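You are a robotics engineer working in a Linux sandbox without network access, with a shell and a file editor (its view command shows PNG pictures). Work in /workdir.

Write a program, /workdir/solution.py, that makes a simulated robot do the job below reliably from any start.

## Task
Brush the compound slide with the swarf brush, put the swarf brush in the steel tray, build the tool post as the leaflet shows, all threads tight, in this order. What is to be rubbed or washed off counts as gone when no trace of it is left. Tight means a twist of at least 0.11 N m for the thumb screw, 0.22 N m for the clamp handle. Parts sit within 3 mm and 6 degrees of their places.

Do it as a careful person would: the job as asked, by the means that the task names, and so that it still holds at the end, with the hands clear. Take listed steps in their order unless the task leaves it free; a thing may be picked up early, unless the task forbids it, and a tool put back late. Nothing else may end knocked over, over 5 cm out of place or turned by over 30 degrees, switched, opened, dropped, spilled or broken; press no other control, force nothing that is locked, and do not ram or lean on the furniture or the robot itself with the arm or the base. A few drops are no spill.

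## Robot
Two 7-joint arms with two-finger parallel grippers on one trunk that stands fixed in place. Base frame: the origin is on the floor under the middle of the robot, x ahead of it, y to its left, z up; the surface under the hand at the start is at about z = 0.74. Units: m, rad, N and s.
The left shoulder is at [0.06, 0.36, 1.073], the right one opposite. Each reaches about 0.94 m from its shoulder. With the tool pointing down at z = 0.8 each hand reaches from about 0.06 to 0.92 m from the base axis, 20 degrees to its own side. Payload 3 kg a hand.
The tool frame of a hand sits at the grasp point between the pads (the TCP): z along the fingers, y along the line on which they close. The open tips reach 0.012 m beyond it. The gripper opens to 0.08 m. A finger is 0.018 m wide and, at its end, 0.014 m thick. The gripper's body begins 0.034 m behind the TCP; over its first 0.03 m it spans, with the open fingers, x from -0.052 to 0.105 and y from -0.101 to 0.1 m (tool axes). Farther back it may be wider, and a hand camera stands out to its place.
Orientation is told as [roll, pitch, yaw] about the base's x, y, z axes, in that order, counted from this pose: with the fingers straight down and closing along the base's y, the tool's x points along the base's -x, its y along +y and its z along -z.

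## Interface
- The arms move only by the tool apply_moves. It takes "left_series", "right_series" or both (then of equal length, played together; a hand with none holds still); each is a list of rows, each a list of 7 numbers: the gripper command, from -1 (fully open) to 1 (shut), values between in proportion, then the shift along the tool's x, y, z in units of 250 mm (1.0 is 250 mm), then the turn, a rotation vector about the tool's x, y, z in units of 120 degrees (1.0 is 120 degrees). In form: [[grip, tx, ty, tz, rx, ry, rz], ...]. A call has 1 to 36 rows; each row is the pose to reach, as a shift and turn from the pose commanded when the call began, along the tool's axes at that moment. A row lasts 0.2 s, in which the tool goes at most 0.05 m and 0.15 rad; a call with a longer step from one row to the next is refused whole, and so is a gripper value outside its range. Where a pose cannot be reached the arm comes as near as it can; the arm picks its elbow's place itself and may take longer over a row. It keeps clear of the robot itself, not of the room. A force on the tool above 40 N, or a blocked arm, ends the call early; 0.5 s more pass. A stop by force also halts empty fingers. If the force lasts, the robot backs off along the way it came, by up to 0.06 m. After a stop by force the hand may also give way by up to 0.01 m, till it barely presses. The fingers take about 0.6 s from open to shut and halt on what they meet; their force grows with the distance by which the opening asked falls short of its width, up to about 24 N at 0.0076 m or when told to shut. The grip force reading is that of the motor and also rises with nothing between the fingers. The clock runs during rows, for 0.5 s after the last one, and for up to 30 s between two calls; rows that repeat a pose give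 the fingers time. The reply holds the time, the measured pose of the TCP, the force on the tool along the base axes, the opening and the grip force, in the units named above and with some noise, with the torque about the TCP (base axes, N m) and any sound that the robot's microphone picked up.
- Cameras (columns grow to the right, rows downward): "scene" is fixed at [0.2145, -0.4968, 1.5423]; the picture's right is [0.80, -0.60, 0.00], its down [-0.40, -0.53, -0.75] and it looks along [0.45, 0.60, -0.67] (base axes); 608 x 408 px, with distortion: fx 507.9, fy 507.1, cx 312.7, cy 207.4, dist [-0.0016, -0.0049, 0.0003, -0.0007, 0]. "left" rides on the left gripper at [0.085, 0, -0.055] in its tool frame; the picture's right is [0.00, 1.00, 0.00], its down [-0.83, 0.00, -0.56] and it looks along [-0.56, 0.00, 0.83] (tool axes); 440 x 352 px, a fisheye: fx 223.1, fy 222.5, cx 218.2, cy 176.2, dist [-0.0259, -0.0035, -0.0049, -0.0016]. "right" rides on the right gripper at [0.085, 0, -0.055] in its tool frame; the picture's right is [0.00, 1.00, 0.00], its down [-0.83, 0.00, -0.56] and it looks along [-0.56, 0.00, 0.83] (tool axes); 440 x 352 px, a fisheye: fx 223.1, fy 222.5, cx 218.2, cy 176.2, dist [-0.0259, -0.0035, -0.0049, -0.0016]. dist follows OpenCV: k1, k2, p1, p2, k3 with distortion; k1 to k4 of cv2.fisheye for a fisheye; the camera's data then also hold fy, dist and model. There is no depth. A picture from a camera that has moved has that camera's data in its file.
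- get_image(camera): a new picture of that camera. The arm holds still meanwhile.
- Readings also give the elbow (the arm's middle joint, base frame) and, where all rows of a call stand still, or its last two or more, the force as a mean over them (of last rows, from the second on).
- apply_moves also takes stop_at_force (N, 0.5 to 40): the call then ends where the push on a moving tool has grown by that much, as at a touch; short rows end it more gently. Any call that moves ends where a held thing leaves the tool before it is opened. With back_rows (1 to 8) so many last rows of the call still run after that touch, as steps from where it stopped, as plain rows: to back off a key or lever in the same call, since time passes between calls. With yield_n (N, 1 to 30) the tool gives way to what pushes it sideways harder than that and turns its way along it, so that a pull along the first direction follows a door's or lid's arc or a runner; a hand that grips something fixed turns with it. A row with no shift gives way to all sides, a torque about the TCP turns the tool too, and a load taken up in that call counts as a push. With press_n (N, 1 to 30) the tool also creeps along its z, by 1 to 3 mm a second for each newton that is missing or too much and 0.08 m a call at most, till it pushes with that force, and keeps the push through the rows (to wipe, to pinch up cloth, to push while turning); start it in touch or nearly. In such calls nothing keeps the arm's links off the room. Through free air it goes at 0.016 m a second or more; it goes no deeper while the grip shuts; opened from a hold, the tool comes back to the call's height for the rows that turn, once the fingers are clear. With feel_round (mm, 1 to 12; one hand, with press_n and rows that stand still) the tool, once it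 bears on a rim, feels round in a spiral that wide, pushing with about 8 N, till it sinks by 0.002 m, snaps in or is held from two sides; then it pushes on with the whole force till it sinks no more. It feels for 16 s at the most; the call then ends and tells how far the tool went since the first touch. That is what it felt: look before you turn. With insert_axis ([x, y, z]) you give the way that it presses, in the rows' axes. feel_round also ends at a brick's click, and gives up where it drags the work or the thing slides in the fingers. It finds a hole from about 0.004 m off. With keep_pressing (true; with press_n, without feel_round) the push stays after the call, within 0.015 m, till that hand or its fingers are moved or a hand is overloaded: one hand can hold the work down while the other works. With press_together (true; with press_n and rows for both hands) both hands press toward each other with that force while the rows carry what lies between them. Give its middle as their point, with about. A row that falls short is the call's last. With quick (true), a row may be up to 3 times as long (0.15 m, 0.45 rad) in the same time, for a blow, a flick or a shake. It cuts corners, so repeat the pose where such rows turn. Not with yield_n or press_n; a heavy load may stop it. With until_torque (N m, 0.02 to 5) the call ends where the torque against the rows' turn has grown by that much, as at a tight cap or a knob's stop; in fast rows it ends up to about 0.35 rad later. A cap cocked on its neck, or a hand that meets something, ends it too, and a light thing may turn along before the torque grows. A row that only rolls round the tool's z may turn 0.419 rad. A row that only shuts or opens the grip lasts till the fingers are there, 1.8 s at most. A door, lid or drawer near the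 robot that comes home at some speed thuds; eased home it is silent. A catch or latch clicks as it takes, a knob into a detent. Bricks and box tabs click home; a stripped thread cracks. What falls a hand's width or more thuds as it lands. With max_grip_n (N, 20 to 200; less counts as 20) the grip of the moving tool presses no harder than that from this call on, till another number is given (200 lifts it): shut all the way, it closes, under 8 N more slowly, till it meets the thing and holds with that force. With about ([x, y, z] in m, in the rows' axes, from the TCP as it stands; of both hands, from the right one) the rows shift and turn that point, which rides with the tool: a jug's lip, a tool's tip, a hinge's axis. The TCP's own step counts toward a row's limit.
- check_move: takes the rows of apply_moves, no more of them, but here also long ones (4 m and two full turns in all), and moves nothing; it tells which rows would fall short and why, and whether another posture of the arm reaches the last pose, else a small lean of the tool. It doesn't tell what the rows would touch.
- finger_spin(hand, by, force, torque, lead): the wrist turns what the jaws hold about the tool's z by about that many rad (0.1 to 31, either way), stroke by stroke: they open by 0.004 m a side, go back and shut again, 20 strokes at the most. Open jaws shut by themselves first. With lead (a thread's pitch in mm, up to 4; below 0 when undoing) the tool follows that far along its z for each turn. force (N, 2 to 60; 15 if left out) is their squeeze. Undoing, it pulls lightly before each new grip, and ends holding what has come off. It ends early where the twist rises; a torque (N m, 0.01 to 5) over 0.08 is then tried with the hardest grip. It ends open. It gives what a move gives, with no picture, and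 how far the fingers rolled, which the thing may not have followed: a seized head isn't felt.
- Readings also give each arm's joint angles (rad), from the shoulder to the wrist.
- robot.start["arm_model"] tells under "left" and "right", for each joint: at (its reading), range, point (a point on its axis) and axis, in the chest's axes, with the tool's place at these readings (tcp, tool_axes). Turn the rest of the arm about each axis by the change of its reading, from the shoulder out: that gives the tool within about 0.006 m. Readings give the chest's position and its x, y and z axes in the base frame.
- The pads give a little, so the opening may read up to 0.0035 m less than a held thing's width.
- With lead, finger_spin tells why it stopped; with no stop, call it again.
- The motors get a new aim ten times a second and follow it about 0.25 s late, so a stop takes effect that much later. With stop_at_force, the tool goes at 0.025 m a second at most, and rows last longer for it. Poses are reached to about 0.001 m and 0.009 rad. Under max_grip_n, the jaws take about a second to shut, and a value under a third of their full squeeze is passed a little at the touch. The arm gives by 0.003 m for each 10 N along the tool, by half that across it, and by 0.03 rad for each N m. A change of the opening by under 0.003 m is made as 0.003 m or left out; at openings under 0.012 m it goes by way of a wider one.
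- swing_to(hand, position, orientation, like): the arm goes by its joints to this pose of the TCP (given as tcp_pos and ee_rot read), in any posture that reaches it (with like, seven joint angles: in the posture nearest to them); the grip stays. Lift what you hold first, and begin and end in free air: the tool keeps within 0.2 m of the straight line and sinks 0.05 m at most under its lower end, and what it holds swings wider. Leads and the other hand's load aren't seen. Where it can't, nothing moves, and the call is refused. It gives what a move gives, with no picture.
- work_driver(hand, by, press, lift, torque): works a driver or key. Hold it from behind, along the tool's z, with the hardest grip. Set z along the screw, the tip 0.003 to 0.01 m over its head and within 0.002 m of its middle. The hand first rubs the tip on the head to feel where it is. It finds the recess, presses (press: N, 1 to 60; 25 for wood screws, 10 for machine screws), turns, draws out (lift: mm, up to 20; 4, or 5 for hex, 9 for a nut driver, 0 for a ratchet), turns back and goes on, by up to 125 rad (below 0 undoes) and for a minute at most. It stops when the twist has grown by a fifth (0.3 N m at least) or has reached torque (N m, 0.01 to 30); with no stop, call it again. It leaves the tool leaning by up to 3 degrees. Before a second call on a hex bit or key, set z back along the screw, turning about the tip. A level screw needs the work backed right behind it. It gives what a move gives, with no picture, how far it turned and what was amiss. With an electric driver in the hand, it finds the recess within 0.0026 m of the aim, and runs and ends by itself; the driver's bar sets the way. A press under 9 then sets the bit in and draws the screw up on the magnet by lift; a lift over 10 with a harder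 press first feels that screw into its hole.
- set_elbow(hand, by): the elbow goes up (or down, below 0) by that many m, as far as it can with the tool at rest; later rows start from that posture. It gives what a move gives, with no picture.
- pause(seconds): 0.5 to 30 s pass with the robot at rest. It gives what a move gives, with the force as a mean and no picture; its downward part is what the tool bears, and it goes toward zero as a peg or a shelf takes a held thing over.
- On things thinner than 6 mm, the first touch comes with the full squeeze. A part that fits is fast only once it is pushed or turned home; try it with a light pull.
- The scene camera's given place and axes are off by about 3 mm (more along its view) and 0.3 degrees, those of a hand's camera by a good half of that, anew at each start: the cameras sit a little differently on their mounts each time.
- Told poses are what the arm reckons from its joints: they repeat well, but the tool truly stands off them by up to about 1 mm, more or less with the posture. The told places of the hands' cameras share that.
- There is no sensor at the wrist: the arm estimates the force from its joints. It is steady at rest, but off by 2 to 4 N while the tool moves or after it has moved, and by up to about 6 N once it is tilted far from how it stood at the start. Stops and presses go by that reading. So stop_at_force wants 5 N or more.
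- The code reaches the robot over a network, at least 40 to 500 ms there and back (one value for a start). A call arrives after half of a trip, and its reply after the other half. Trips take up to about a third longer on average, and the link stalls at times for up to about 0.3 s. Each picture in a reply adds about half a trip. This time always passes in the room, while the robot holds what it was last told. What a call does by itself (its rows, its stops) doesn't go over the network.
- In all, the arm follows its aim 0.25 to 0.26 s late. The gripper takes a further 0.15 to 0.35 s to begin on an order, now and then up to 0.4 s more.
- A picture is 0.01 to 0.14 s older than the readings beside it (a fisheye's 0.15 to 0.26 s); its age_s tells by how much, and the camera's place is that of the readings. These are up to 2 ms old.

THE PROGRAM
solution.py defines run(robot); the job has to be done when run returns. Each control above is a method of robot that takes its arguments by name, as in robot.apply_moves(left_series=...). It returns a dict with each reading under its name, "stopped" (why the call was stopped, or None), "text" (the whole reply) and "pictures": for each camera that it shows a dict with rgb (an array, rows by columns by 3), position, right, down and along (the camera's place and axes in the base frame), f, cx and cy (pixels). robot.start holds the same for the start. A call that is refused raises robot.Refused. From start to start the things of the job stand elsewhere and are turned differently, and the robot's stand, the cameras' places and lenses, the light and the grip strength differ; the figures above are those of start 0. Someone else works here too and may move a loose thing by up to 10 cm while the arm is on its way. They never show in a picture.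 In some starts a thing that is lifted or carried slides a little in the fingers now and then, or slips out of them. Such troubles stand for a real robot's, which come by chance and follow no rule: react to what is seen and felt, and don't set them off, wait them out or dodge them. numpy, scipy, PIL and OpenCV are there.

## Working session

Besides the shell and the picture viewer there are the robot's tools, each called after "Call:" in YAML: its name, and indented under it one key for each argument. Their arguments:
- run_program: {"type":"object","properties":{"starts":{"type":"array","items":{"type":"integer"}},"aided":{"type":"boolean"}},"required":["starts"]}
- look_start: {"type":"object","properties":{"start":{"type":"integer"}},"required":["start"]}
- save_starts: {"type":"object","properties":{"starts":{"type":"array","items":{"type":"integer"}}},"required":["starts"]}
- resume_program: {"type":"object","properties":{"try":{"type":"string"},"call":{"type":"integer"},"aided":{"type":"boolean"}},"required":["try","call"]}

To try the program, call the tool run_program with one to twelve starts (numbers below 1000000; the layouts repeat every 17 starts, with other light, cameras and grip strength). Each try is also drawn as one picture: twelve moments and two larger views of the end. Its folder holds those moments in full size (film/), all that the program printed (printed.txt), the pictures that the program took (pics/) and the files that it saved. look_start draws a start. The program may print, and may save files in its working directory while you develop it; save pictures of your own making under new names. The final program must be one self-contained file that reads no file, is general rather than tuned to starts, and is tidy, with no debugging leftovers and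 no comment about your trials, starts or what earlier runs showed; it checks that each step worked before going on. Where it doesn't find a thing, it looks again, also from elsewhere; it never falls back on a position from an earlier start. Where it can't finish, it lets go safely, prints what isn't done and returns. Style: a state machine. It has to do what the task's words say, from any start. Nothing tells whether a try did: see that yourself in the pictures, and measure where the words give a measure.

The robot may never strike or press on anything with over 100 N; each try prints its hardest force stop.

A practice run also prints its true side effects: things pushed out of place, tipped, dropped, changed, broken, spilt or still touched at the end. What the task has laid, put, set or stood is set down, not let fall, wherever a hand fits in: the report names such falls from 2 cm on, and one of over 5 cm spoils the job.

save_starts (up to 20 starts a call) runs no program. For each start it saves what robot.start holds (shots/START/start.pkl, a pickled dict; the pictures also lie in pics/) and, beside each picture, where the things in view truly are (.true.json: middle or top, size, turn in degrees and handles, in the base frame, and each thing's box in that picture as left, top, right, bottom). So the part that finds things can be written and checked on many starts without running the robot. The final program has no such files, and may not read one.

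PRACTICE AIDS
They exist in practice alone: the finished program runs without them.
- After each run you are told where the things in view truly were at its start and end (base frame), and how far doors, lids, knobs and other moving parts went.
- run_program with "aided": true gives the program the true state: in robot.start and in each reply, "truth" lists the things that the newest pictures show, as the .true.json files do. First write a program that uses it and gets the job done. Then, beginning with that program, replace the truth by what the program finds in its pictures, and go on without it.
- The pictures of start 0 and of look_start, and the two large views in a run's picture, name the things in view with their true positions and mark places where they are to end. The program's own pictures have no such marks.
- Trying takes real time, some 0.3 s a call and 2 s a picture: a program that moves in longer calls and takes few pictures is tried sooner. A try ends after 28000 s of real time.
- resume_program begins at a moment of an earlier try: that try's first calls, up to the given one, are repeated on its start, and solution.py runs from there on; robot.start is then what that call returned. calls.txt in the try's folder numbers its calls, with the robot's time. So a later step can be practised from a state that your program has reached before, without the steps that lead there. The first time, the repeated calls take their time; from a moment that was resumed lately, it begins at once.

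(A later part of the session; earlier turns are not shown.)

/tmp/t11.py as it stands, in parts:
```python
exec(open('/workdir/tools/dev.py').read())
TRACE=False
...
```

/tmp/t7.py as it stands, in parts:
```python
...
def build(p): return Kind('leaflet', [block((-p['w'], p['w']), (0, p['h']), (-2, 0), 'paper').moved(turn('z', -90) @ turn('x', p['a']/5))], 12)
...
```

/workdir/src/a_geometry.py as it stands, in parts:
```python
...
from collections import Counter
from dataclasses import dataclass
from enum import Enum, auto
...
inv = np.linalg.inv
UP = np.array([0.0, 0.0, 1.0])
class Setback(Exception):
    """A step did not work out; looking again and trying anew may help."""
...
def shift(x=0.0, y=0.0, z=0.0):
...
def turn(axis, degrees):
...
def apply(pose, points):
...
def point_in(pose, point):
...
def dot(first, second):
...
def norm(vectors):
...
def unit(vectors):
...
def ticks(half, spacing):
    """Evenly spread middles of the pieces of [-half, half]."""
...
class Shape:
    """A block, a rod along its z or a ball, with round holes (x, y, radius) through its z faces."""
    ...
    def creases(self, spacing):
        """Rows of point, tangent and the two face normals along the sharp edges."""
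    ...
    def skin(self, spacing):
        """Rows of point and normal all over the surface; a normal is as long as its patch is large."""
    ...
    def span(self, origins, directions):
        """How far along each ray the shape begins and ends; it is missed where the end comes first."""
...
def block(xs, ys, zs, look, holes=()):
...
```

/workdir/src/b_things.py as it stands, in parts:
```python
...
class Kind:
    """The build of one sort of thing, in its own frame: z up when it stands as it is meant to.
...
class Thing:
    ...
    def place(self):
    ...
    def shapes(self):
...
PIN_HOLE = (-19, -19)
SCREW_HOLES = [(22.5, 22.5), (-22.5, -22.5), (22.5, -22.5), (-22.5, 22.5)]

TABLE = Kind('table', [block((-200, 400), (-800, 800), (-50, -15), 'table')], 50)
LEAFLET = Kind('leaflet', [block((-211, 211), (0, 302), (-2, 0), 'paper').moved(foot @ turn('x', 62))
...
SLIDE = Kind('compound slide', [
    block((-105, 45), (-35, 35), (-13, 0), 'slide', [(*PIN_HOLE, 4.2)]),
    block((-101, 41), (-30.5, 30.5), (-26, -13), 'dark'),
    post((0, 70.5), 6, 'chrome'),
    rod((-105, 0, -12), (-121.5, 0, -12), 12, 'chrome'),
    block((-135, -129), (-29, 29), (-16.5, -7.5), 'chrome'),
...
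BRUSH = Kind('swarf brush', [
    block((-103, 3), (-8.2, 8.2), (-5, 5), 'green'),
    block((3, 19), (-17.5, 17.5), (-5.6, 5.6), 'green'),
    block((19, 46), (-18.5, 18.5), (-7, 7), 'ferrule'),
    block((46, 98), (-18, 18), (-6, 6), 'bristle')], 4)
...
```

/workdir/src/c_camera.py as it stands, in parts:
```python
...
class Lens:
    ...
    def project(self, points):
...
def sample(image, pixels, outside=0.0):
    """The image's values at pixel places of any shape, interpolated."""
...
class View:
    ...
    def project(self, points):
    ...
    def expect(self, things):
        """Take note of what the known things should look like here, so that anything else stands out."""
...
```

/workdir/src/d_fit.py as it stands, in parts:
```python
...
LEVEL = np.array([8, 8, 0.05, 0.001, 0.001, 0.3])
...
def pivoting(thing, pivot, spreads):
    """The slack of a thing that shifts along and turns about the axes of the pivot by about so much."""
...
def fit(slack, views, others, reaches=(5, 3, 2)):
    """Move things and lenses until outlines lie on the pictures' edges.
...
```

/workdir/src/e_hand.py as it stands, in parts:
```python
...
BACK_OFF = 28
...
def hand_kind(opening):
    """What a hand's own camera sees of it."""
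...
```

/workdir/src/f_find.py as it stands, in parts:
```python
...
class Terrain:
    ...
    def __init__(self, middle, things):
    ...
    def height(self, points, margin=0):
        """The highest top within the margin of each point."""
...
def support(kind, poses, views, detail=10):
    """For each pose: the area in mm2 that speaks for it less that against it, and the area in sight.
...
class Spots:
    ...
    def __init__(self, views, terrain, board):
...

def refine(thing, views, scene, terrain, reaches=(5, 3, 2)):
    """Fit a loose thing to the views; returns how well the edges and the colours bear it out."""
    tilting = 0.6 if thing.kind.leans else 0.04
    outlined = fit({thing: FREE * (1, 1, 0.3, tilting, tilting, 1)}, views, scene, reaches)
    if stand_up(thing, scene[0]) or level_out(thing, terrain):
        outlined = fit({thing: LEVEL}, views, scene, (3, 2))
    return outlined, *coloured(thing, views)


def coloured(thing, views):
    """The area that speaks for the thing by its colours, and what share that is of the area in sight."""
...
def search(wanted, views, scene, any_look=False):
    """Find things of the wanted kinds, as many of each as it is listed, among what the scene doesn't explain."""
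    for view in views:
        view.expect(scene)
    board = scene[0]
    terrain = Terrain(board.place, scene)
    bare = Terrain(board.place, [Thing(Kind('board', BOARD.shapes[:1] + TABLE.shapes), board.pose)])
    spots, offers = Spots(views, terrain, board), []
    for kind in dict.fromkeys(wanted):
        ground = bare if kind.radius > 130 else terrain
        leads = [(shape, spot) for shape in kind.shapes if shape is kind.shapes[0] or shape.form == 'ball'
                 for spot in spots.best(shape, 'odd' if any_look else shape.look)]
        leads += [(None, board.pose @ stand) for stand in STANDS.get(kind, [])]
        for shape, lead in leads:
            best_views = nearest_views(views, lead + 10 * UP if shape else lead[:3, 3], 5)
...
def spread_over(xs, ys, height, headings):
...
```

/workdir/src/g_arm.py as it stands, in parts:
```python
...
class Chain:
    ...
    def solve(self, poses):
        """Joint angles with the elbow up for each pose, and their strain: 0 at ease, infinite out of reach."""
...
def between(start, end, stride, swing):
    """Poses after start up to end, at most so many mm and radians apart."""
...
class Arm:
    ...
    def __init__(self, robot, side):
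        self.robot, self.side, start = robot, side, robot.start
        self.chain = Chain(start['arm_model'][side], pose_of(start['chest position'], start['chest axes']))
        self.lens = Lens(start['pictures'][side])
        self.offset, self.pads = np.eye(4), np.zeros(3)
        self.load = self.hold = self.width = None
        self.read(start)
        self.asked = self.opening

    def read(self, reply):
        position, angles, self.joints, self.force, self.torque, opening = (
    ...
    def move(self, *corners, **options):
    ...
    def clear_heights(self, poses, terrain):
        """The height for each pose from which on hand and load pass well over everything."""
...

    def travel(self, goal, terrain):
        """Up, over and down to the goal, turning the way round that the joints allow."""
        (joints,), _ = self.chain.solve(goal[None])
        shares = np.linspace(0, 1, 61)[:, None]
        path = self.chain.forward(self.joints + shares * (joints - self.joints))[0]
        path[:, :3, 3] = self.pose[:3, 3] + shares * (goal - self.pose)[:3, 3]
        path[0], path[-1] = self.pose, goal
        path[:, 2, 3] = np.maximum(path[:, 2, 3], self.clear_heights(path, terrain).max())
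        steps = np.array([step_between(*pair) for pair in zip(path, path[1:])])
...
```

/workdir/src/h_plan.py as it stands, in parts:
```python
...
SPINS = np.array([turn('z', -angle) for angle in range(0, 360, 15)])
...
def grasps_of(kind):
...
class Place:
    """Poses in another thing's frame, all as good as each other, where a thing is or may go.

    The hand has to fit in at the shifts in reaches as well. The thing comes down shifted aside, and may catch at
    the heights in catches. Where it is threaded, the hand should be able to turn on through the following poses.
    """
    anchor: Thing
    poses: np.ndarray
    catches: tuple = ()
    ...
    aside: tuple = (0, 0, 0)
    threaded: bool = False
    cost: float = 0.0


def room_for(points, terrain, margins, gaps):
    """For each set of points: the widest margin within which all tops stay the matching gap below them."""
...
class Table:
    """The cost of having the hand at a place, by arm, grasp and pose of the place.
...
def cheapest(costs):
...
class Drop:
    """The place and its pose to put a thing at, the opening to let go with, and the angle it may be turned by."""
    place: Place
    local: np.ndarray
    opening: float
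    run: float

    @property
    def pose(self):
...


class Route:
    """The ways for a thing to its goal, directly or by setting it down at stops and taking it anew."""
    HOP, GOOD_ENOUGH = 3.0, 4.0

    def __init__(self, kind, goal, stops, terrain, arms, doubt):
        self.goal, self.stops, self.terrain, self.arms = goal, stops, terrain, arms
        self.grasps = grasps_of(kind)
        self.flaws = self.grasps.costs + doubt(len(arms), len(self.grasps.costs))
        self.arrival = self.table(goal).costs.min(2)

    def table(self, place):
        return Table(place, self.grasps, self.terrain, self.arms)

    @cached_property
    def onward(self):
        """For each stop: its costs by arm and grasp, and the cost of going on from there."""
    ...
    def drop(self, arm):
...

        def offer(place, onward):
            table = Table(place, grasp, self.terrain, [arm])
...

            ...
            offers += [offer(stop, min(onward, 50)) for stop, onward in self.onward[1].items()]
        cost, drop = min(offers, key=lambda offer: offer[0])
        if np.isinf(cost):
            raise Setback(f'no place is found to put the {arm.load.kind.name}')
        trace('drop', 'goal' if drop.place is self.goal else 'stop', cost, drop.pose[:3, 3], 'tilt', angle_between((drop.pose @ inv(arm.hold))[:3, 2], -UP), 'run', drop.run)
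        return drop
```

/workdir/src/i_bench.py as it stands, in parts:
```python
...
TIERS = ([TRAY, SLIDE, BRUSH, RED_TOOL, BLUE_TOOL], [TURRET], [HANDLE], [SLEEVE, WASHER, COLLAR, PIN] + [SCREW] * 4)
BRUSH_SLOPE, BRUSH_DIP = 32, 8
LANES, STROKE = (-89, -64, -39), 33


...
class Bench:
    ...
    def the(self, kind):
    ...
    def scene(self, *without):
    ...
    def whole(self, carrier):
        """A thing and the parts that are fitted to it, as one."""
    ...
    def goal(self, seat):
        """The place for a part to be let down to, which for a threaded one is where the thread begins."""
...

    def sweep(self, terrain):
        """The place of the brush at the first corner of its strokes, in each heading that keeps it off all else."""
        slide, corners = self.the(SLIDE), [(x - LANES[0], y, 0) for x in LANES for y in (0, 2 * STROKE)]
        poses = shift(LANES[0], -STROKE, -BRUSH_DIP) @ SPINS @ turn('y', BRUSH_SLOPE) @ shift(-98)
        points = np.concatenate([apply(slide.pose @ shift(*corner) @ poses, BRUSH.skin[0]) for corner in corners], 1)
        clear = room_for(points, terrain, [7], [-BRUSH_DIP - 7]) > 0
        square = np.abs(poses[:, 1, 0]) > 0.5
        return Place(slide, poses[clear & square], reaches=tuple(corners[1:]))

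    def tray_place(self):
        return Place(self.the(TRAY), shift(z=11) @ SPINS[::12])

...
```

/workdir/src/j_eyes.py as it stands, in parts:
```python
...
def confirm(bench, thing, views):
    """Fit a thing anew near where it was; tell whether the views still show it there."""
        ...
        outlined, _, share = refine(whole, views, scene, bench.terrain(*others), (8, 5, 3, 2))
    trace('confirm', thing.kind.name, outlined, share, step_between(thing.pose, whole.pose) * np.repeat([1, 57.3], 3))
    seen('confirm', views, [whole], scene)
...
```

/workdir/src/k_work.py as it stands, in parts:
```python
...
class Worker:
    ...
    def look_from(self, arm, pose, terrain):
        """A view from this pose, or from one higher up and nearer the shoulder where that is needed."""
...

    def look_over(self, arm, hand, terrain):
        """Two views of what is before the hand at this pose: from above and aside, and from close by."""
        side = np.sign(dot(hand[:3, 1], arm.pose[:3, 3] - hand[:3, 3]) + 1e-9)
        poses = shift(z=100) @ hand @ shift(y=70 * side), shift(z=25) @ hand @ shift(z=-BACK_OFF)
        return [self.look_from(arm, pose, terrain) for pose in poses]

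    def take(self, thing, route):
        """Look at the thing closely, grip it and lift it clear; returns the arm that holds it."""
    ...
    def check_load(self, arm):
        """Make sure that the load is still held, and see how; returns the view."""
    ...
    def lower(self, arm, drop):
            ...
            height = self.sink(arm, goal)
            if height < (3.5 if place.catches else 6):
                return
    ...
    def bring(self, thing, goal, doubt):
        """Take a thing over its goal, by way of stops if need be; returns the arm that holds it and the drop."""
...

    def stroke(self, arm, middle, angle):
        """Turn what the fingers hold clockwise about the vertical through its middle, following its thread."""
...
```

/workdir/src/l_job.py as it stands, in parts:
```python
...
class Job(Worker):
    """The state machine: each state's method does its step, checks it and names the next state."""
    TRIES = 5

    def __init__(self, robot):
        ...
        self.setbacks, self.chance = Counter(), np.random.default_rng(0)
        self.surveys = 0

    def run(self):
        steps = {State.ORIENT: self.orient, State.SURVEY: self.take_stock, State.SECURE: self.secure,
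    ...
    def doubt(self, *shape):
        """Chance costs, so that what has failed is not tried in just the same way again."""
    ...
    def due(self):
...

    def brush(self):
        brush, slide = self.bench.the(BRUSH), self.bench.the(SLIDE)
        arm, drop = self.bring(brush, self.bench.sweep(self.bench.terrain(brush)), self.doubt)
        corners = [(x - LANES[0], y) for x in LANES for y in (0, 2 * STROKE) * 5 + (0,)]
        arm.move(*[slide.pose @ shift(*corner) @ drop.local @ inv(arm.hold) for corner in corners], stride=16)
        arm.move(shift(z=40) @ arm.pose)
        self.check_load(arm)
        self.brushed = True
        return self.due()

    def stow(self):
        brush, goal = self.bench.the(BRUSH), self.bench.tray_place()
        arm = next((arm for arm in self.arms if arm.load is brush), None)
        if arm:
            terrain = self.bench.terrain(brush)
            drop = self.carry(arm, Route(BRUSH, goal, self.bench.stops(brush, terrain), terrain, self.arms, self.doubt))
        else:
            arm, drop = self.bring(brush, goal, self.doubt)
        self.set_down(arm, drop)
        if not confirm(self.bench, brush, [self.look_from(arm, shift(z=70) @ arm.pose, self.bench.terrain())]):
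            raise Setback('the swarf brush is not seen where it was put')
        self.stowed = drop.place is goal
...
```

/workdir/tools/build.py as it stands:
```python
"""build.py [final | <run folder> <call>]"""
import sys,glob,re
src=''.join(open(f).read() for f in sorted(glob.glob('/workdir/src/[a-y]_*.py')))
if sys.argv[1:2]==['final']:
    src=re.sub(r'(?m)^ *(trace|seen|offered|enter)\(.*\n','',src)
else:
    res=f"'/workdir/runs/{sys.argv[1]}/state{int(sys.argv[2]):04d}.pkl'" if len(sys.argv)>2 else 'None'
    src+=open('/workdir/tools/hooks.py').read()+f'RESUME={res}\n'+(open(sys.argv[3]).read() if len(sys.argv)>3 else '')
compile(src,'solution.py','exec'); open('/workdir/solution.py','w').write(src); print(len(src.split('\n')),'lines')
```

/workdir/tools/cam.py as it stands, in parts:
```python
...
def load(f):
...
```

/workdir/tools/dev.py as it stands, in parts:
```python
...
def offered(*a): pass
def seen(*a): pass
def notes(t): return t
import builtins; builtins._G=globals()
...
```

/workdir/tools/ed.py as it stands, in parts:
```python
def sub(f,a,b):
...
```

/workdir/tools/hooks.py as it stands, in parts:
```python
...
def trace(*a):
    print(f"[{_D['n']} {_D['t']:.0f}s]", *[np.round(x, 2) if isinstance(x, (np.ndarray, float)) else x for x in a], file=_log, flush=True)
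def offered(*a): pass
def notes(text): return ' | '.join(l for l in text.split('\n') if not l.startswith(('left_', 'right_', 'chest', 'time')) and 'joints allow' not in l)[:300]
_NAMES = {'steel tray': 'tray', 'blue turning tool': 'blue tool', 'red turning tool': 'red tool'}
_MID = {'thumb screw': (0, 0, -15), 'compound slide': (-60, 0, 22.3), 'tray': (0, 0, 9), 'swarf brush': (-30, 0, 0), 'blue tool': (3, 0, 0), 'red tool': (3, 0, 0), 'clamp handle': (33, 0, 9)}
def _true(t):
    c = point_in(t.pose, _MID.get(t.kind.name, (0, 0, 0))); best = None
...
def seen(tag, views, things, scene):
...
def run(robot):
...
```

```bash
cd /workdir && cat tools/ed.py && cat > /tmp/e1.py <<'EOF'
exec(open('/workdir/tools/ed.py').read())
import os; os.chdir('/workdir/src')
sub('f_find.py','''def refine(thing, views, scene, terrain, reaches=(5, 3, 2)):''','''def touch_down(thing, board):
    """Put the lowest point of a leaning thing on the board or the table, if it is nearly so; returns that point."""
    points = apply(thing.pose, np.concatenate([thing.kind.creases[:, 0], thing.kind.skin[0]]))
    foot = points[points[:, 2].argmin()]
    gap = min(foot[2] - board.place[2] - (0, TABLE_TOP), key=abs)
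    if thing.kind.leans and abs(gap) < 4:
        thing.pose = shift(z=-gap) @ thing.pose
        return shift(*foot - gap * UP)
    return None


def refine(thing, views, scene, terrain, reaches=(5, 3, 2)):''')
sub('f_find.py','''        outlined = fit({thing: LEVEL}, views, scene, (3, 2))
    return outlined''','''        outlined = fit({thing: LEVEL}, views, scene, (3, 2))
    elif (foot := touch_down(thing, scene[0])) is not None:
        outlined = fit({thing: pivoting(thing, foot, (8, 8, 0.2, 0.15, 0.15, 0.3))}, views, scene, (3, 2))
    return outlined''')
sub('b_things.py','''TABLE = Kind('table', [block((-200, 400), (-800, 800), (-50, -15), 'table')], 50)''','''TABLE_TOP = -15

TABLE = Kind('table', [block((-200, 400), (-800, 800), (-50, TABLE_TOP), 'table')], 50)''')
sub('b_things.py','''(22.5, -22.5), (-22.5, 22.5)]

TABLE_TOP''','''(22.5, -22.5), (-22.5, 22.5)]
TABLE_TOP''')
sub('g_arm.py','''        self.read(start)
        self.asked = self.opening
''','''        self.read(start)
        self.asked = self.opening
        self.mount = inv(self.told) @ self.view(start['pictures'][side]).told
''')
sub('g_arm.py','''    def travel(self, goal, terrain):''','''    def vantage(self, points, terrain):
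        """A pose, turned as the hand is now, from which its camera sees the points well past fingers and load."""
        middle, eye = points.mean(0), self.mount[:3, 3]
        aim = point_in(self.pose @ self.mount, 150 * UP)
        poses = spread_over(range(-100, 101, 20), range(-100, 101, 20), 0, [0]) @ shift(*middle - aim) @ self.pose
        poses[:, 2, 3] = np.maximum(poses[:, 2, 3], self.clear_heights(poses, terrain))
        rays = apply(inv(poses), points) - eye
        shown = sample(self.lens.usable.astype(np.float32), self.lens.project(rays @ self.mount[:3, :3]) * 1.1 - 20) > 0.99
        for shape in hand_kind(self.opening).shapes + (Thing(self.load.kind, self.hold).shapes() if self.load else []):
            near, far = Shape(shape.form, shape.pose, shape.half + 3, shape.look).span(eye, unit(rays))
            shown &= (near > far) | (far < 0)
        back = point_in(poses, eye)[:, None] - points
        for way in (10, 20, 30, 45, 60):
            passing = points + way * unit(back)
            shown &= terrain.height(passing) < passing[..., 2]
        merit = shown.mean(1) ** 3 * (150 / norm(rays) * np.sqrt(np.clip(unit(back)[..., 2], 0, 0.8))).mean(1)
        return poses[np.argmax(merit - 0.1 * self.chain.solve(poses)[1])]

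    def travel(self, goal, terrain):''')
sub('h_plan.py','''    """The place and its pose to put a thing at, the opening to let go with, and the angle it may be turned by."""
    place: Place
    local: np.ndarray
    opening: float
    run: float
''','''    """The place and its pose to put a thing at, and the opening to let go with.

    The hand may be stopped short of it by the lift, and can turn the thing on from there by the run.
    """
    place: Place
    local: np.ndarray
    opening: float
    lift: float
    run: float
''')
between('h_plan.py','    def __init__(self, kind, goal, stops','    def table(','''    def __init__(self, kind, goal, stops, terrain, arms, doubt):
        self.goal, self.stops, self.terrain, self.arms = goal, stops, terrain, arms
        self.grasps = grasps_of(kind)
        self.flaws = self.grasps.costs + doubt(len(arms), len(self.grasps.costs))
        self.arrival = self.table(goal).costs.min(2)
        if goal.then:
            self.arrival += np.minimum(self.table(goal.then).costs.min(2), self.HOP)

''')
sub('h_plan.py','''    threaded: bool = False
    cost: float = 0.0
''','''    threaded: bool = False
    cost: float = 0.0
    then: 'Place' = None
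''')
sub('h_plan.py','''turn on through the following poses.
''','''turn on through the following poses.
    Then is where the thing goes next, with the same hold if that can be.
''')
between('h_plan.py','        def offer(place, onward):','        cost, drop = min(offers','''        def offer(place, onward, lift):
            raised = replace(place, poses=shift(z=lift) @ place.poses)
            table = Table(raised, grasp, self.terrain, [arm])
            cost, index = cheapest(table.costs + onward + lift + 0.1 * np.abs(table.rolls - arm.joints[6]))
            return cost, Drop(place, place.poses[index[2]], table.openings[index[1:]], lift, 15 * table.runs[index])

        offers = [offer(self.goal, 0, lift) for lift in self.LIFTS[:2 if self.goal.catches else None]]
        if min(cost for cost, _ in offers) > self.GOOD_ENOUGH + 2:
            offers += [offer(stop, min(onward, 50), lift) for stop, onward in self.onward[1].items() for lift in self.LIFTS]
''')
sub('h_plan.py','''    HOP, GOOD_ENOUGH = 3.0, 4.0
''','''    HOP, GOOD_ENOUGH = 3.0, 4.0
    LIFTS = (0, 2, 5, 10, 16)
''')
sub('h_plan.py',''''run', drop.run)''',''''run', drop.run, 'lift', drop.lift)''')
sub('a_geometry.py','from dataclasses import dataclass','from dataclasses import dataclass, replace')
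sub('i_bench.py','''BRUSH_SLOPE, BRUSH_DIP = 32, 8
LANES, STROKE = (-89, -64, -39), 33
''','''SWARF = np.array([-63.0, 0, 0])
BRUSH_TIP, BRUSH_SLOPE, BRUSH_DIP = (98, 0, -6), 27, 10
STROKES = [(lane, way) for lane, way in zip((0, 0, -9, -9, 9, 9, 0, 0), (25, -25) * 4)]
''')
between('i_bench.py','    def sweep(self, terrain):','    def tray_place','''    def sweep(self, terrain):
        """The place of the brush in the middle of the swarf, in each heading that keeps its strokes off all else."""
        slide, corners = self.the(SLIDE), tuple((x, y, 0) for x, y in STROKES[2:6])
        poses = shift(*SWARF - BRUSH_DIP * UP) @ SPINS @ turn('y', BRUSH_SLOPE) @ inv(shift(*BRUSH_TIP))
        points = np.concatenate([apply(slide.pose @ shift(*corner) @ poses, BRUSH.skin[0]) for corner in corners], 1)
        clear = room_for(points, terrain, [7], [-BRUSH_DIP - 2]) > 0
        return Place(slide, poses[clear & (np.abs(poses[:, 0, 0]) < 0.3)], reaches=corners, then=self.tray_place())

''')
sub('j_eyes.py','''    trace('confirm', thing.kind.name''','''    if coloured(whole, views)[0] == 0:
        return True
    trace('confirm', thing.kind.name''')
open('j_eyes.py','a').write('''

def swarf_grain(slide, view):
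    """The fine light and dark pattern on the part of the slide where the swarf lies, zero where it is hidden."""
    xs, ys = np.mgrid[-46:46:0.7, -40:40:0.7]
    points = apply(slide.pose, SWARF + np.dstack([xs, ys, 0 * xs]))
    pixels = view.project(points)
    shown = sample(view.depth, pixels) > norm(points - view.eye) - 5
    inside = ndimage.binary_erosion(shown, iterations=4) & (np.abs(xs) < 36) & (np.abs(ys) < 30.5)
    light = np.log(sample(view.rgb, pixels).mean(2) + 10) * inside
    fine, coarse = (ndimage.gaussian_filter(light, width) / (ndimage.gaussian_filter(1.0 * inside, width) + 1e-6)
                    for width in (1.5, 6))
    swarfed(light, (fine - coarse) * inside)
    return (fine - coarse) * inside


def swarf_left(first, now):
    """The share of its first pattern that is left, for each quarter of the swarf."""
    both = (first != 0) & (now != 0)
    quarters = [(xs, ys) for xs in (slice(66), slice(66, None)) for ys in (slice(57), slice(57, None))]
    return np.array([(first * now)[part].sum() / ((first * first * both)[part].sum() + 1e-9) for part in quarters])
''')
between('k_work.py','    def look_over(','    def take(','''    def look_over(self, arm, hand, terrain):
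        """Views of what is before the hand at this pose: from above on either side, and from close by."""
        side = np.sign(dot(hand[:3, 1], arm.pose[:3, 3] - hand[:3, 3]) + 1e-9)
        poses = [shift(z=80) @ hand @ shift(y=80 * way) for way in (side, -side)]
        return [self.look_from(arm, pose, terrain) for pose in poses + [shift(z=25) @ hand @ shift(z=-BACK_OFF)]]

''')
sub('k_work.py','''            if height < (3.5 if place.catches else 6):''','''            if height < drop.lift + (3.5 if place.catches else 6):''')
sub('k_work.py','''    def stroke(self, arm, middle, angle):''','''    def look_at_swarf(self, arm, terrain):
        slide = self.bench.the(SLIDE)
        points = apply(slide.pose, SWARF + [(x, y, 0.5) for x in ticks(40, 12) for y in ticks(34, 12)])
        arm.travel(arm.vantage(points, terrain), terrain)
        view = self.check_load(arm)
        if not confirm(self.bench, slide, [view]):
            raise Setback('the compound slide is no longer where it was')
        view.expect(self.bench.scene())
        return swarf_grain(slide, view)

    def sweep(self, arm, drop, deeper, terrain):
        """One bout of strokes to and fro over the swarf."""
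        middle = shift(z=-deeper) @ drop.local @ inv(arm.hold)
        slide = drop.place.anchor
        arm.travel(arm.raised(slide.pose @ middle, terrain), terrain)
        arm.move(slide.pose @ middle, stride=10)
        arm.move(*[slide.pose @ shift(*corner) @ middle for corner in [*STROKES, (0, 0)]], stride=16)
        arm.move(shift(z=35) @ arm.pose, stride=16)

    def stroke(self, arm, middle, angle):''')
between('l_job.py','    def brush(self):','    def stow(self):','''    def brush(self):
        """Sweep until two looks in a row find no swarf, going deeper while that does not help."""
        brush = self.bench.the(BRUSH)
        terrain = self.bench.terrain(brush)
        arm, drop = self.bring(brush, self.bench.sweep(terrain), self.doubt)
        if self.swarf is None:
            self.swarf = self.look_at_swarf(arm, terrain)
        left, deeper = [1.0], 0
        while max(left[-2:]) > self.CLEAN:
            if len(left) > self.BOUTS:
                raise Setback('some swarf does not come off')
            self.sweep(arm, drop, deeper, terrain)
            shares = swarf_left(self.swarf, self.look_at_swarf(arm, terrain))
            trace('swarf left', shares, 'deeper', deeper)
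            left.append(shares.max())
            if left[-1] > max(left[-2] - 0.15, self.CLEAN):
                deeper = min(deeper + 2, 6)
        self.brushed = True
        return self.due()

''')
sub('l_job.py','''    TRIES = 5
''','''    TRIES, BOUTS, CLEAN = 5, 8, 0.2
''')
sub('l_job.py','''        self.surveys = 0

''','''        self.surveys, self.swarf = 0, None

''')
os.chdir('/workdir/tools')
sub('hooks.py','''def offered(*a): pass
''','''def offered(*a): pass
_SW = []
def swarfed(light, band):
    _SW.append(np.vstack([np.exp(light) * 1.5, 128 + band * 900]).clip(0, 255).astype(np.uint8)); cv2.imwrite('sw.png', np.hstack(_SW))
''')
sub('build.py','trace|seen|offered|enter','trace|seen|offered|enter|swarfed')
sub('dev.py','def seen(*a): pass','def seen(*a): pass\ndef swarfed(*a): pass')
EOF
python3 /tmp/e1.py && python3 - <<'EOF'
exec(open('/workdir/tools/ed.py').read())
sub('/workdir/src/j_eyes.py','''    if coloured(whole, views)[0] == 0:
        return True
''','')
sub('/workdir/src/j_eyes.py','''        view.expect(scene)
    if thing in bench.fitted.values():''','''        view.expect(scene)
    if support(whole.kind, whole.pose[None], views)[1][0] < 0.01 * norm(whole.kind.skin[1]).sum():
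        return True
    if thing in bench.fitted.values():''')
s=open('/tmp/t11.py').read()
s=s.replace("arm.load=th; arm.hold=inv(G)","arm.load=th; arm.hold=inv(G); arm.width=w")
s=s.replace("place,pose,op2=R.drop(arm,w);","d=R.drop(arm); place,pose=d.place,d.local;")
s=s.replace("+('' if place is goal else","+(f'^{d.lift}' if d.lift else '')+('' if place is goal else")
open('/workdir/tools/plan.py','w').write(s)
EOF
export OMP_NUM_THREADS=1 OPENBLAS_NUM_THREADS=1; python3 tools/build.py && time python3 tools/plan.py 0,1,3,5
```

```text
def sub(f,a,b):
    f='/workdir/src/'+f if '/' not in f else f
    s=open(f).read(); assert s.count(a)>=1,(f,a); open(f,'w').write(s.replace(a,b))
def between(f,a,b,new):
    f='/workdir/src/'+f if '/' not in f else f
    s=open(f).read(); i=s.index(a); j=len(s) if b is None else s.index(b,i+1); open(f,'w').write(s[:i]+new+s[j:])
2083 linesTraceback (most recent call last):
  File "/tmp/e1.py", line 200, in <module>
    sub('hooks.py','''def offered(*a): pass
    ~~~^^^^^^^^^^^^^^^^^^^^^^^^^^^^^^^^^^^^
    ''','''def offered(*a): pass
    ^^^^^^^^^^^^^^^^^^^^^^^^^^^^
    ...<2 lines>...
        _SW.append(np.vstack([np.exp(light) * 1.5, 128 + band * 900]).clip(0, 255).astype(np.uint8)); cv2.imwrite('sw.png', np.hstack(_SW))
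        ^^^^^^^^^^^^^^^^^^^^^^^^^^^^^^^^^^^^^^^^^^^^^^^^^^^^^^^^^^^^^^^^^^^^^^^^^^^^^^^^^^^^^^^^^^^^^^^^^^^^^^^^^^^^^^^^^^^^^^^^^^^^^^^^^^^
    ''')
    ^^^^
  File "<string>", line 3, in sub
FileNotFoundError: [Errno 2] No such file or directory: '/workdir/src/hooks.py'
python3.13: can't open file '/workdir/tools/plan.py': [Errno 2] No such file or directory

real	0m0.017s
user	0m0.010s
sys	0m0.006s
```

```bash
cd /workdir && cat > /tmp/e2.py <<'EOF'
exec(open('/workdir/tools/ed.py').read())
sub('/workdir/tools/hooks.py','''def offered(*a): pass
''','''def offered(*a): pass
_SW = []
def swarfed(light, band):
    _SW.append(np.vstack([np.exp(light) * 1.5, 128 + band * 900]).clip(0, 255).astype(np.uint8)); cv2.imwrite('sw.png', np.hstack(_SW))
''')
sub('/workdir/tools/build.py','trace|seen|offered|enter','trace|seen|offered|enter|swarfed')
sub('/workdir/tools/dev.py','def seen(*a): pass','def seen(*a): pass\ndef swarfed(*a): pass')
sub('/workdir/src/j_eyes.py','''    if coloured(whole, views)[0] == 0:
        return True
''','')
sub('/workdir/src/j_eyes.py','''        view.expect(scene)
    if thing in bench.fitted.values():''','''        view.expect(scene)
    if support(whole.kind, whole.pose[None], views)[1][0] < 0.01 * norm(whole.kind.skin[1]).sum():
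        return True
    if thing in bench.fitted.values():''')
s=open('/tmp/t11.py').read()
s=s.replace("arm.load=th; arm.hold=inv(G)","arm.load=th; arm.hold=inv(G); arm.width=w")
s=s.replace("place,pose,op2=R.drop(arm,w);","d=R.drop(arm); place,pose=d.place,d.local;")
s=s.replace("+('' if place is goal else","+(f'^{d.lift}' if d.lift else '')+('' if place is goal else")
open('/workdir/tools/plan.py','w').write(s)
EOF
python3 /tmp/e2.py; export OMP_NUM_THREADS=1 OPENBLAS_NUM_THREADS=1; python3 tools/build.py && time python3 tools/plan.py 0,1,3,5
```

```text
2086 lines
{'swarf brush': 165, 'index pin': 576, 'centre sleeve': 1139, 'tool turret': 294, 'red tool': 672, 'blue tool': 672, 'thumb screw': 719, 'thrust washer': 126, 'spacing collar': 857, 'clamp handle': 3096} 4.397895336151123
L1 39s bru:l12/15 bru:l0/0 pin:r20/20>S>l0/0 sle:r30/30 tur:l0/0 red:r12/12 blu:l1/0 scr:r35/45[90@0,2] scr:l60/40w8>F>r20/60[90@0,2] scr:l13/37[90@0,2] scr:r60/40w8>F>r20/60[90@0,2] was:l3/0 col:l0/0 han:r27/30[180@0,1]
L0 39s bru:l12/15 bru:l1/0 pin:l0/0 sle:r30/30 tur:l5/5 red:r12/12 blu:l2/0 scr:l1/5w44>F>l28/52[90@0,2] scr:r36/30w44>F>r20/60[90@0,2] scr:l22/60(4,2)[90@0,2] scr:r14/37[90@0,2] was:l4/0 col:l20/20 han:r27/30[180@0,1]
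L5 38s bru:l13/15 bru:l1/0 pin:l20/20(1,3) sle:l30/30 tur:l5/5 red:r12/12 blu:l0/0 scr:r20/60[90@0,2] scr:r8/20w44>F>l28/52[90@0,2] scr:r58/52(4,2)[90@0,2] scr:r21/60[90@0,2] was:l2/0 col:l0/0 han:r26/30[180@0,1]
L3 39s bru:l21/7 bru:l2/0 pin:r12/12 sle:r12/12 tur:l12/12 red:r5/5 blu:l12/12 scr:r26/25(4,0)>F>r20/60[90@0,2] scr:r21/60[75@20,2] scr:r29/52[90@20,2] scr:r50/30(4,0)[90@0,2] was:r3/5 col:r30/30 han:r4/0[180@0,1]
real	1m22.302s
user	2m27.337s
sys	0m10.425s
```

Call:
run_program:
  starts: [0,1,3,5]
  aided: true

```text
start 0: the program ran to its end; ended at 1026 s after 420 calls; force stops 0; side effects: post brush is still touched; picture: runs/023_start0/film.png
truly, at the start (base frame, m): swarf brush middle [0.66, 0.3, 0.768], turned -90.0 degrees; compound slide middle [0.77, 0.074, 0.803], turned -90.0 degrees; post tray top [0.745, 0.437, 0.759], turned -90.0 degrees; index pin middle [0.626, -0.073, 0.765], turned -56.0 degrees; centre sleeve middle [0.771, -0.24, 0.776], turned 130.0 degrees; tool turret middle [0.853, 0.29, 0.776], turned -174.0 degrees; blue turning tool middle [0.783, 0.347, 0.768], turned -90.0 degrees; red turning tool middle [0.782, -0.085, 0.768], turned 90.0 degrees; thrust washer middle [0.66, -0.143, 0.764], turned -90.0 degrees; spacing collar middle [0.66, -0.232, 0.762], turned -120.0 degrees; thumb screw middle [0.871, -0.027, 0.762], turned -71.0 degrees; thumb screw middle [0.599, -0.172, 0.756], turned 123.0 degrees; thumb screw middle [0.628, 0.019, 0.762], turned 149.0 degrees; thumb screw middle [0.749, 0.269, 0.762], turned 117.0 degrees; clamp handle middle [0.8, -0.16, 0.781], turned 0.0 degrees; green brush bristles middle [0.66, 0.199, 0.769], turned to 0.6 degrees (shut 0.0, open 50.0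)
truly, at the end (base frame, m): swarf brush middle [0.457, 0.501, 1.047], turned 0.0 degrees; compound slide middle [0.77, 0.074, 0.803], turned -90.0 degrees; post tray top [0.745, 0.437, 0.759], turned -90.0 degrees; index pin middle [0.626, -0.073, 0.765], turned -56.0 degrees; centre sleeve middle [0.771, -0.24, 0.776], turned 130.0 degrees; tool turret middle [0.853, 0.29, 0.776], turned -174.0 degrees; blue turning tool middle [0.783, 0.347, 0.768], turned -90.0 degrees; red turning tool middle [0.782, -0.085, 0.768], turned 90.0 degrees; thrust washer middle [0.66, -0.143, 0.764], turned -90.0 degrees; spacing collar middle [0.66, -0.232, 0.762], turned -120.0 degrees; thumb screw middle [0.871, -0.027, 0.762], turned -71.0 degrees; thumb screw middle [0.66, 0.136, 0.776], turned -173.0 degrees; thumb screw middle [0.628, 0.019, 0.762], turned 149.0 degrees; thumb screw middle [0.749, 0.269, 0.762], turned 117.0 degrees; clamp handle middle [0.802, -0.16, 0.778], turned 0.0 degrees; green brush bristles middle [0.558, 0.501, 1.041], turned to 0.6 degrees (shut 0.0, open 50.0)
truly, parts that move: green brush bristles turns from 0 (shut) to 50 (open) degrees: 0.6 at the start, -7.5 to 0.6 on the way, 0.6 at the end
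brush: the left arm was held up: out of reach
brush: the left arm was held up: out of reach
brush: the left arm was held up: out of reach
brush: the left arm was held up: out of reach
brush: some swarf does not come off

start 1: the program ran to its end; ended at 1629 s after 728 calls; force stops 0; side effects: post screw is still touched; picture: runs/023_start1/film.png
truly, at the start (base frame, m): swarf brush middle [0.66, 0.3, 0.768], turned -90.0 degrees; compound slide middle [0.77, 0.074, 0.803], turned -90.0 degrees; post tray top [0.745, 0.437, 0.759], turned -90.0 degrees; index pin middle [0.836, -0.02, 0.765], turned -174.0 degrees; centre sleeve middle [0.723, -0.223, 0.776], turned -140.0 degrees; tool turret middle [0.776, 0.229, 0.776], turned -3.0 degrees; blue turning tool middle [0.783, 0.347, 0.768], turned -90.0 degrees; red turning tool middle [0.782, -0.085, 0.768], turned 90.0 degrees; thrust washer middle [0.66, -0.143, 0.764], turned -90.0 degrees; spacing collar middle [0.633, 0.066, 0.762], turned -155.0 degrees; thumb screw middle [0.687, -0.037, 0.762], turned 168.0 degrees; thumb screw middle [0.599, 0.236, 0.756], turned 173.0 degrees; thumb screw middle [0.588, -0.055, 0.761], turned 149.0 degrees; thumb screw middle [0.65, -0.264, 0.761], turned 166.0 degrees; clamp handle middle [0.8, -0.16, 0.781], turned 0.0 degrees; green brush bristles middle [0.66, 0.199, 0.769], turned to 0.6 degrees (shut 0.0, open 50.0)
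truly, at the end (base frame, m): swarf brush middle [0.719, 0.437, 0.766], turned 0.0 degrees; compound slide middle [0.77, 0.075, 0.803], turned -90.0 degrees; post tray top [0.745, 0.437, 0.759], turned -90.0 degrees; centre sleeve middle [0.771, 0.136, 0.802], turned 18.0 degrees; tool turret middle [0.771, 0.136, 0.802], turned -5.0 degrees; blue turning tool middle [0.766, 0.113, 0.798], turned 85.0 degrees; red turning tool middle [0.773, 0.16, 0.798], turned -89.0 degrees; thrust washer middle [0.66, -0.143, 0.764], turned -90.0 degrees; spacing collar middle [0.634, 0.066, 0.762], turned -155.0 degrees; thumb screw middle [0.469, 0.5, 1.04], turned -91.0 degrees; thumb screw middle [0.659, 0.136, 0.776], turned 80.0 degrees; thumb screw middle [0.792, 0.112, 0.825], turned -105.0 degrees; thumb screw middle [0.65, -0.264, 0.761], turned 166.0 degrees; clamp handle middle [0.802, -0.16, 0.778], turned 0.0 degrees; steel tray middle [0.745, 0.437, 0.764], turned -90.0 degrees
truly, parts that move: green brush bristles turns from 0 (shut) to 50 (open) degrees: 0.6 at the start, -21.3 to 0.6 on the way, 0.5 at the end
stow: the tray is no longer where it was
fit: the left arm was held up: stopped in row 6 (left hand): the held thing left the tool; the commanded pose is now the measured one
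fit: the tool turret is no longer where it was
fit: the tool turret is no longer where it was
fit: the tool turret is no longer where it was
fit: the tool turret is no longer where it was
fit: the tool turret is no longer where it was

start 3: the program ran to its end; ended at 1566 s after 675 calls; force stops 0; side effects: none; picture: runs/023_start3/film.png
truly, at the start (base frame, m): swarf brush middle [0.66, 0.15, 0.768], turned -90.0 degrees; compound slide middle [0.77, -0.076, 0.803], turned -90.0 degrees; post tray top [0.745, 0.287, 0.759], turned -90.0 degrees; centre sleeve middle [0.756, -0.368, 0.776], turned -51.0 degrees; tool turret middle [0.736, 0.08, 0.776], turned -175.0 degrees; blue turning tool middle [0.783, 0.197, 0.768], turned -90.0 degrees; red turning tool middle [0.782, -0.235, 0.768], turned 90.0 degrees; thrust washer middle [0.66, -0.293, 0.764], turned -90.0 degrees; spacing collar middle [0.856, -0.084, 0.762], turned -163.0 degrees; thumb screw middle [0.876, -0.22, 0.762], turned -24.0 degrees; thumb screw middle [0.864, -0.142, 0.762], turned -77.0 degrees; thumb screw middle [0.663, 0.011, 0.762], turned -49.0 degrees; thumb screw middle [0.624, -0.047, 0.762], turned -21.0 degrees; clamp handle middle [0.8, -0.31, 0.781], turned 0.0 degrees; green brush bristles middle [0.66, 0.049, 0.769], turned to 0.6 degrees (shut 0.0, open 50.0); steel tray middle [0.745, 0.287, 0.764], turned -90.0 degrees
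truly, at the end (base frame, m): swarf brush middle [0.717, 0.286, 0.766], turned 1.0 degrees; compound slide middle [0.77, -0.076, 0.803], turned -90.0 degrees; post tray top [0.745, 0.287, 0.759], turned -90.0 degrees; centre sleeve middle [0.77, -0.015, 0.802], turned -36.0 degrees; tool turret middle [0.771, -0.014, 0.802], turned 90.0 degrees; blue turning tool middle [0.748, -0.011, 0.798], turned 0.0 degrees; red turning tool middle [0.794, -0.017, 0.798], turned -180.0 degrees; thrust washer middle [0.66, -0.293, 0.764], turned -90.0 degrees; spacing collar middle [0.856, -0.084, 0.762], turned -163.0 degrees; thumb screw middle [0.876, -0.22, 0.762], turned -24.0 degrees; thumb screw middle [0.864, -0.142, 0.762], turned -77.0 degrees; thumb screw middle [0.755, -0.048, 0.817], turned -159.0 degrees; thumb screw middle [0.706, -0.041, 0.762], turned -109.0 degrees; clamp handle middle [0.801, -0.31, 0.778], turned 0.0 degrees
truly, parts that move: green brush bristles turns from 0 (shut) to 50 (open) degrees: 0.6 at the start, -11.2 to 0.7 on the way, 0.5 at the end
brush: the swarf brush is not between the fingers as meant
stow: the tray is no longer where it was
recover: the swarf brush does not go down to its place
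stow: the tray is no longer where it was
stow: the tray is no longer where it was
fit: the tool turret is no longer where it was
fit: the thumb screw does not sit in its place
fit: the thumb screw does not sit in its place
secure: the thumb screw is no longer where it was
survey: the right arm was held up: out of reach

start 5: the program ran to its end; ended at 2 s after 7 calls; force stops 0; side effects: none; picture: runs/023_start5/film.png
truly, at the start (base frame, m): swarf brush middle [0.66, 0.3, 0.768], turned -90.0 degrees; compound slide middle [0.77, 0.074, 0.803], turned -90.0 degrees; post tray top [0.745, 0.437, 0.759], turned -90.0 degrees; centre sleeve middle [0.874, 0.077, 0.776], turned -131.0 degrees; tool turret middle [0.851, 0.245, 0.776], turned -26.0 degrees; blue turning tool middle [0.783, 0.347, 0.768], turned -90.0 degrees; red turning tool middle [0.782, -0.085, 0.768], turned 90.0 degrees; thrust washer middle [0.66, -0.143, 0.764], turned -90.0 degrees; spacing collar middle [0.708, 0.011, 0.762], turned 6.0 degrees; thumb screw middle [0.597, 0.018, 0.755], turned 175.0 degrees; thumb screw middle [0.589, -0.182, 0.747], turned -146.0 degrees; thumb screw middle [0.717, -0.114, 0.762], turned -142.0 degrees; thumb screw middle [0.857, -0.303, 0.747], turned 58.0 degrees; clamp handle middle [0.8, -0.16, 0.781], turned 0.0 degrees; green brush bristles middle [0.66, 0.199, 0.769], turned to 0.6 degrees (shut 0.0, open 50.0)
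truly, at the end (base frame, m): swarf brush middle [0.66, 0.3, 0.768], turned -90.0 degrees; compound slide middle [0.77, 0.074, 0.803], turned -90.0 degrees; post tray top [0.745, 0.437, 0.759], turned -90.0 degrees; centre sleeve middle [0.874, 0.077, 0.776], turned -131.0 degrees; tool turret middle [0.851, 0.245, 0.776], turned -26.0 degrees; blue turning tool middle [0.783, 0.347, 0.768], turned -90.0 degrees; red turning tool middle [0.782, -0.085, 0.768], turned 90.0 degrees; thrust washer middle [0.66, -0.143, 0.764], turned -90.0 degrees; spacing collar middle [0.708, 0.011, 0.762], turned 6.0 degrees; thumb screw middle [0.597, 0.018, 0.755], turned 175.0 degrees; thumb screw middle [0.589, -0.182, 0.747], turned -146.0 degrees; thumb screw middle [0.717, -0.114, 0.762], turned -142.0 degrees; thumb screw middle [0.857, -0.303, 0.747], turned 58.0 degrees; clamp handle middle [0.8, -0.16, 0.781], turned 0.0 degrees; green brush bristles middle [0.66, 0.199, 0.769], turned to 0.6 degrees (shut 0.0, open 50.0)
truly, parts that move: green brush bristles turns from 0 (shut) to 50 (open) degrees: 0.6 at the start, 0.6 to 0.6 on the way, 0.6 at the end
survey: a move was refused: -1.0025000000000004 is not a number from -1 to 1
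recover: a move was refused: -1.0025000000000004 is not a number from -1 to 1
recover: a move was refused: -1.0025000000000004 is not a number from -1 to 1
recover: a move was refused: -1.0025000000000004 is not a number from -1 to 1
recover: a move was refused: -1.0025000000000004 is not a number from -1 to 1
finish: a move was refused: -1.0025000000000004 is not a number from -1 to 1
finish: a move was refused: -1.0025000000000004 is not a number from -1 to 1
```

```bash
cd /workdir && cat > tools/lg.sh <<'EOF'
#!/bin/bash
# lg.sh run [from] [to] : compact log
awk -v a=${2:-0} -v b=${3:-99999} '{n=substr($1,2)+0} n>=a && n<=b' /workdir/runs/$1/log.txt | sed -e "s/; the commanded pose [a-z ,']*//" -e 's/\[ */[/g; s/  */ /g; s/ \]/]/g' | cut -c1-${W:-190}
EOF
chmod +x tools/lg.sh; tools/lg.sh 023_start0 | grep -v "truth\|calibr" | head -70
```

```text
[0 0s] ==== ORIENT real 0s
[0 0s] board [744.8 112.23 755.] -0.12 48.7834 0.58
[0 0s] ==== SURVEY index pin real 1s
[31 64s] found 15 missing []
[31 64s] ==== SECURE index pin real 74s
[31 64s] pick thumb screw right cost 0.84 at pick 0.33 flaw 0.05 arrival 0.44 tilt 19.64 grasp [2.75 0. 4.76] [-0.5 0. -0.87] 18.0 31.1
[38 100s] confirm thumb screw 0.54 0.34 [0.03 -0.04 -0.24 0.64 0.5 1.45]
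[38 100s] pick thumb screw right cost 0.96 at pick 0.42 flaw 0.05 arrival 0.44 tilt 20.38 grasp [2.75 0. 4.76] [-0.5 0. -0.87] 18.0 31.1
[43 110s] grip thumb screw 16.8 for 18.0 [0. 0.3 1.3]
[45 112s] hold thumb screw 0.65 [-0.04 0.06 0.14 -0.05 -0.51 -0.03] opening 16.8
[45 112s] drop goal 0.46 [660.1 135.77 791.05] tilt 30.47 run 0 lift 0
[47 117s] hold thumb screw 0.62 [0.43 -0.01 0.4 0.05 3.59 0.02] opening 16.8
[50 125s] sank stopped in row 20 [-0.2 0.16 -0.32] [0.5 1.9 -0.2] 16.8
[52 128s] ==== BRUSH index pin real 123s
[52 128s] pick swarf brush left cost 0.85 at pick 0.01 flaw 0.17 arrival 0.55 tilt 4.86 grasp [-14.78 0. 8.97] [0.09 0. -1.] 24.0 37.1
[61 150s] confirm swarf brush 0.57 0.58 [0.14 0.24 0.25 -0.19 -0.07 -0.58]
[61 150s] pick swarf brush left cost 0.76 at pick 0.01 flaw 0.17 arrival 0.55 tilt 5.05 grasp [-14.78 0. 8.97] [0.09 0. -1.] 24.0 37.1
[66 160s] grip swarf brush 23.2 for 24.0 [-0.1 -0.3 0.]
[68 162s] hold swarf brush 0.5 [-0.19 -0.14 -0.56 0.08 0.44 0.23] opening 23.2
[68 162s] drop goal 0.38 [688.49 93.74 820.8] tilt 21.56 run 0 lift 0
[70 167s] hold swarf brush 0.47 [0.28 0.01 -0.08 0.02 0.01 0.15] opening 23.2
[70 167s] confirm compound slide 0.78 0.48 [-0.04 -0.14 0. -0. -0. 0.22]
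[72 170s] hold swarf brush 0.45 [0.21 -0.07 0.05 0.04 0.19 -0.09] opening 23.2
[72 170s] confirm compound slide 0.84 0.72 [-1.31 0.05 -0. -0. -0. 0.21]
[79 190s] hold swarf brush 0.46 [0.08 0.01 -0.99 0.01 -4.11 -0.38] opening 23.2
[79 190s] confirm compound slide 0.84 0.73 [0.18 0.14 0. -0. -0. 0.03]
[79 190s] swarf left [0.99 0.99 0.95 0.95] deeper 0
[86 210s] hold swarf brush 0.52 [0.18 0.05 -1.44 0.03 -5.2 -0.38] opening 23.2
[86 210s] confirm compound slide 0.8 0.56 [-0.45 -0.08 0. -0. -0. 0.25]
[86 210s] swarf left [0.96 0.95 0. 0.99] deeper 2
[89 217s] !! None left hand out of reach, approached as far as the arm can: row 7 (row 7: the arm is stretched; short by 0.008 m and 0.0 rad)
[89 217s] SETBACK the left arm was held up: out of reach
[89 217s] ==== RECOVER index pin real 243s
[90 219s] drop goal 0.04 [649.36 291.39 762.04] tilt 3.71 run 0 lift 0
[92 224s] hold swarf brush 0.48 [0.44 0.03 0.98 0.02 -6.11 -0.13] opening 23.2
[92 224s] drop goal 0.05 [649.36 291.39 762.04] tilt 9.82 run 0 lift 0
[94 227s] hold swarf brush 0.48 [0.34 0.01 0.74 -0.01 -3.2 0.04] opening 23.2
[97 233s] sank stopped in row 10 [0.89 -0.31 -0.77] [-1.3 1.3 -0.2] 23.2
[99 236s] ==== SURVEY index pin real 265s
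[129 296s] confirm tray 0.78 0.71 [0.05 0.29 0. -0. 0. 0.01]
[129 296s] confirm compound slide 0.74 0.73 [1.72 0.19 -0. 0.01 0. -0.85]
[129 296s] confirm swarf brush 0.61 0.72 [2.72 0.28 -0.04 0.01 -0.04 0.16]
[129 296s] confirm blue tool 0.82 0.72 [-0.05 0.01 0.69 0.06 -0.08 -0.03]
[129 296s] confirm red tool 0.76 0.75 [-0.08 0.24 -0.5 0.13 0.01 0.13]
[129 296s] confirm tool turret 0.83 0.76 [-0.04 0.14 0. -0. -0. -0.03]
[129 296s] confirm clamp handle 0.69 0.57 [0.13 -0.07 0.34 0.03 1.96 -0.04]
[129 296s] confirm centre sleeve 0.7 0.7 [-0.07 -0.02 -0. -0. 0. -0.]
[129 296s] confirm spacing collar 0.75 0.57 [-0.16 -0.06 -0. 0. 0. 0.01]
[129 296s] confirm thumb screw 0.8 0.59 [0.41 0.34 0. -0.02 0.01 0.52]
[129 296s] confirm thumb screw 0.71 0.67 [-0.42 0.19 -0. 0.02 -0.11 -0.76]
[129 296s] confirm thrust washer 0.71 0.56 [-0.01 -0. 0. -0. 0. 0.02]
[129 296s] confirm thumb screw 0.58 0.51 [-0.83 0.89 0. -0.07 -0.11 2.04]
[129 296s] confirm thumb screw 0.72 0.4 [-0.51 0.33 -0. 0.01 -0.04 0.]
[129 296s] confirm index pin 0.62 0.51 [-0.25 -0.54 0. 0. -0. -0.17]
[129 296s] found 15 missing []
[129 296s] ==== BRUSH index pin real 312s
[129 296s] pick swarf brush left cost 0.91 at pick 0.01 flaw 0.26 arrival 0.55 tilt 5.0 grasp [-14.78 0. 8.97] [0.09 0. -1.] 24.0 37.1
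[138 324s] confirm swarf brush 0.55 0.75 [-1.33 -0.59 -0. -0. 0. -0.3]
[138 324s] pick swarf brush left cost 0.84 at pick 0.01 flaw 0.26 arrival 0.55 tilt 5.0 grasp [-14.78 0. 8.97] [0.09 0. -1.] 24.0 37.1
[143 335s] grip swarf brush 23.2 for 24.0 [0.4 0. 0.4]
[145 337s] hold swarf brush 0.47 [-0.56 0.12 0.58 -0.06 -0.88 -0.36] opening 23.2
[145 337s] drop goal 0.33 [688.19 50.32 820.77] tilt 22.87 run 0 lift 0
[147 342s] hold swarf brush 0.45 [-0.44 -0.08 -0.77 0.01 -0.51 0.12] opening 23.2
[147 342s] confirm compound slide 0.81 0.46 [-0.08 -0.08 -0. -0. 0. 0.66]
[154 362s] hold swarf brush 0.48 [-0.21 -0. -1.36 0.02 -4.55 0.01] opening 23.2
[154 362s] confirm compound slide 0.83 0.72 [-0.54 0.3 0. -0. -0. -0.41]
[154 362s] swarf left [1.13 1.21 0.96 1.03] deeper 0
[161 383s] hold swarf brush 0.49 [0.51 -0.03 -0.96 0.03 -6.4 -0.2] opening 23.2
[161 383s] confirm compound slide 0.83 0.72 [0.16 -0.16 0. -0. -0. -0.07]
[161 383s] swarf left [1.14 1.24 0.98 1.1] deeper 2
```

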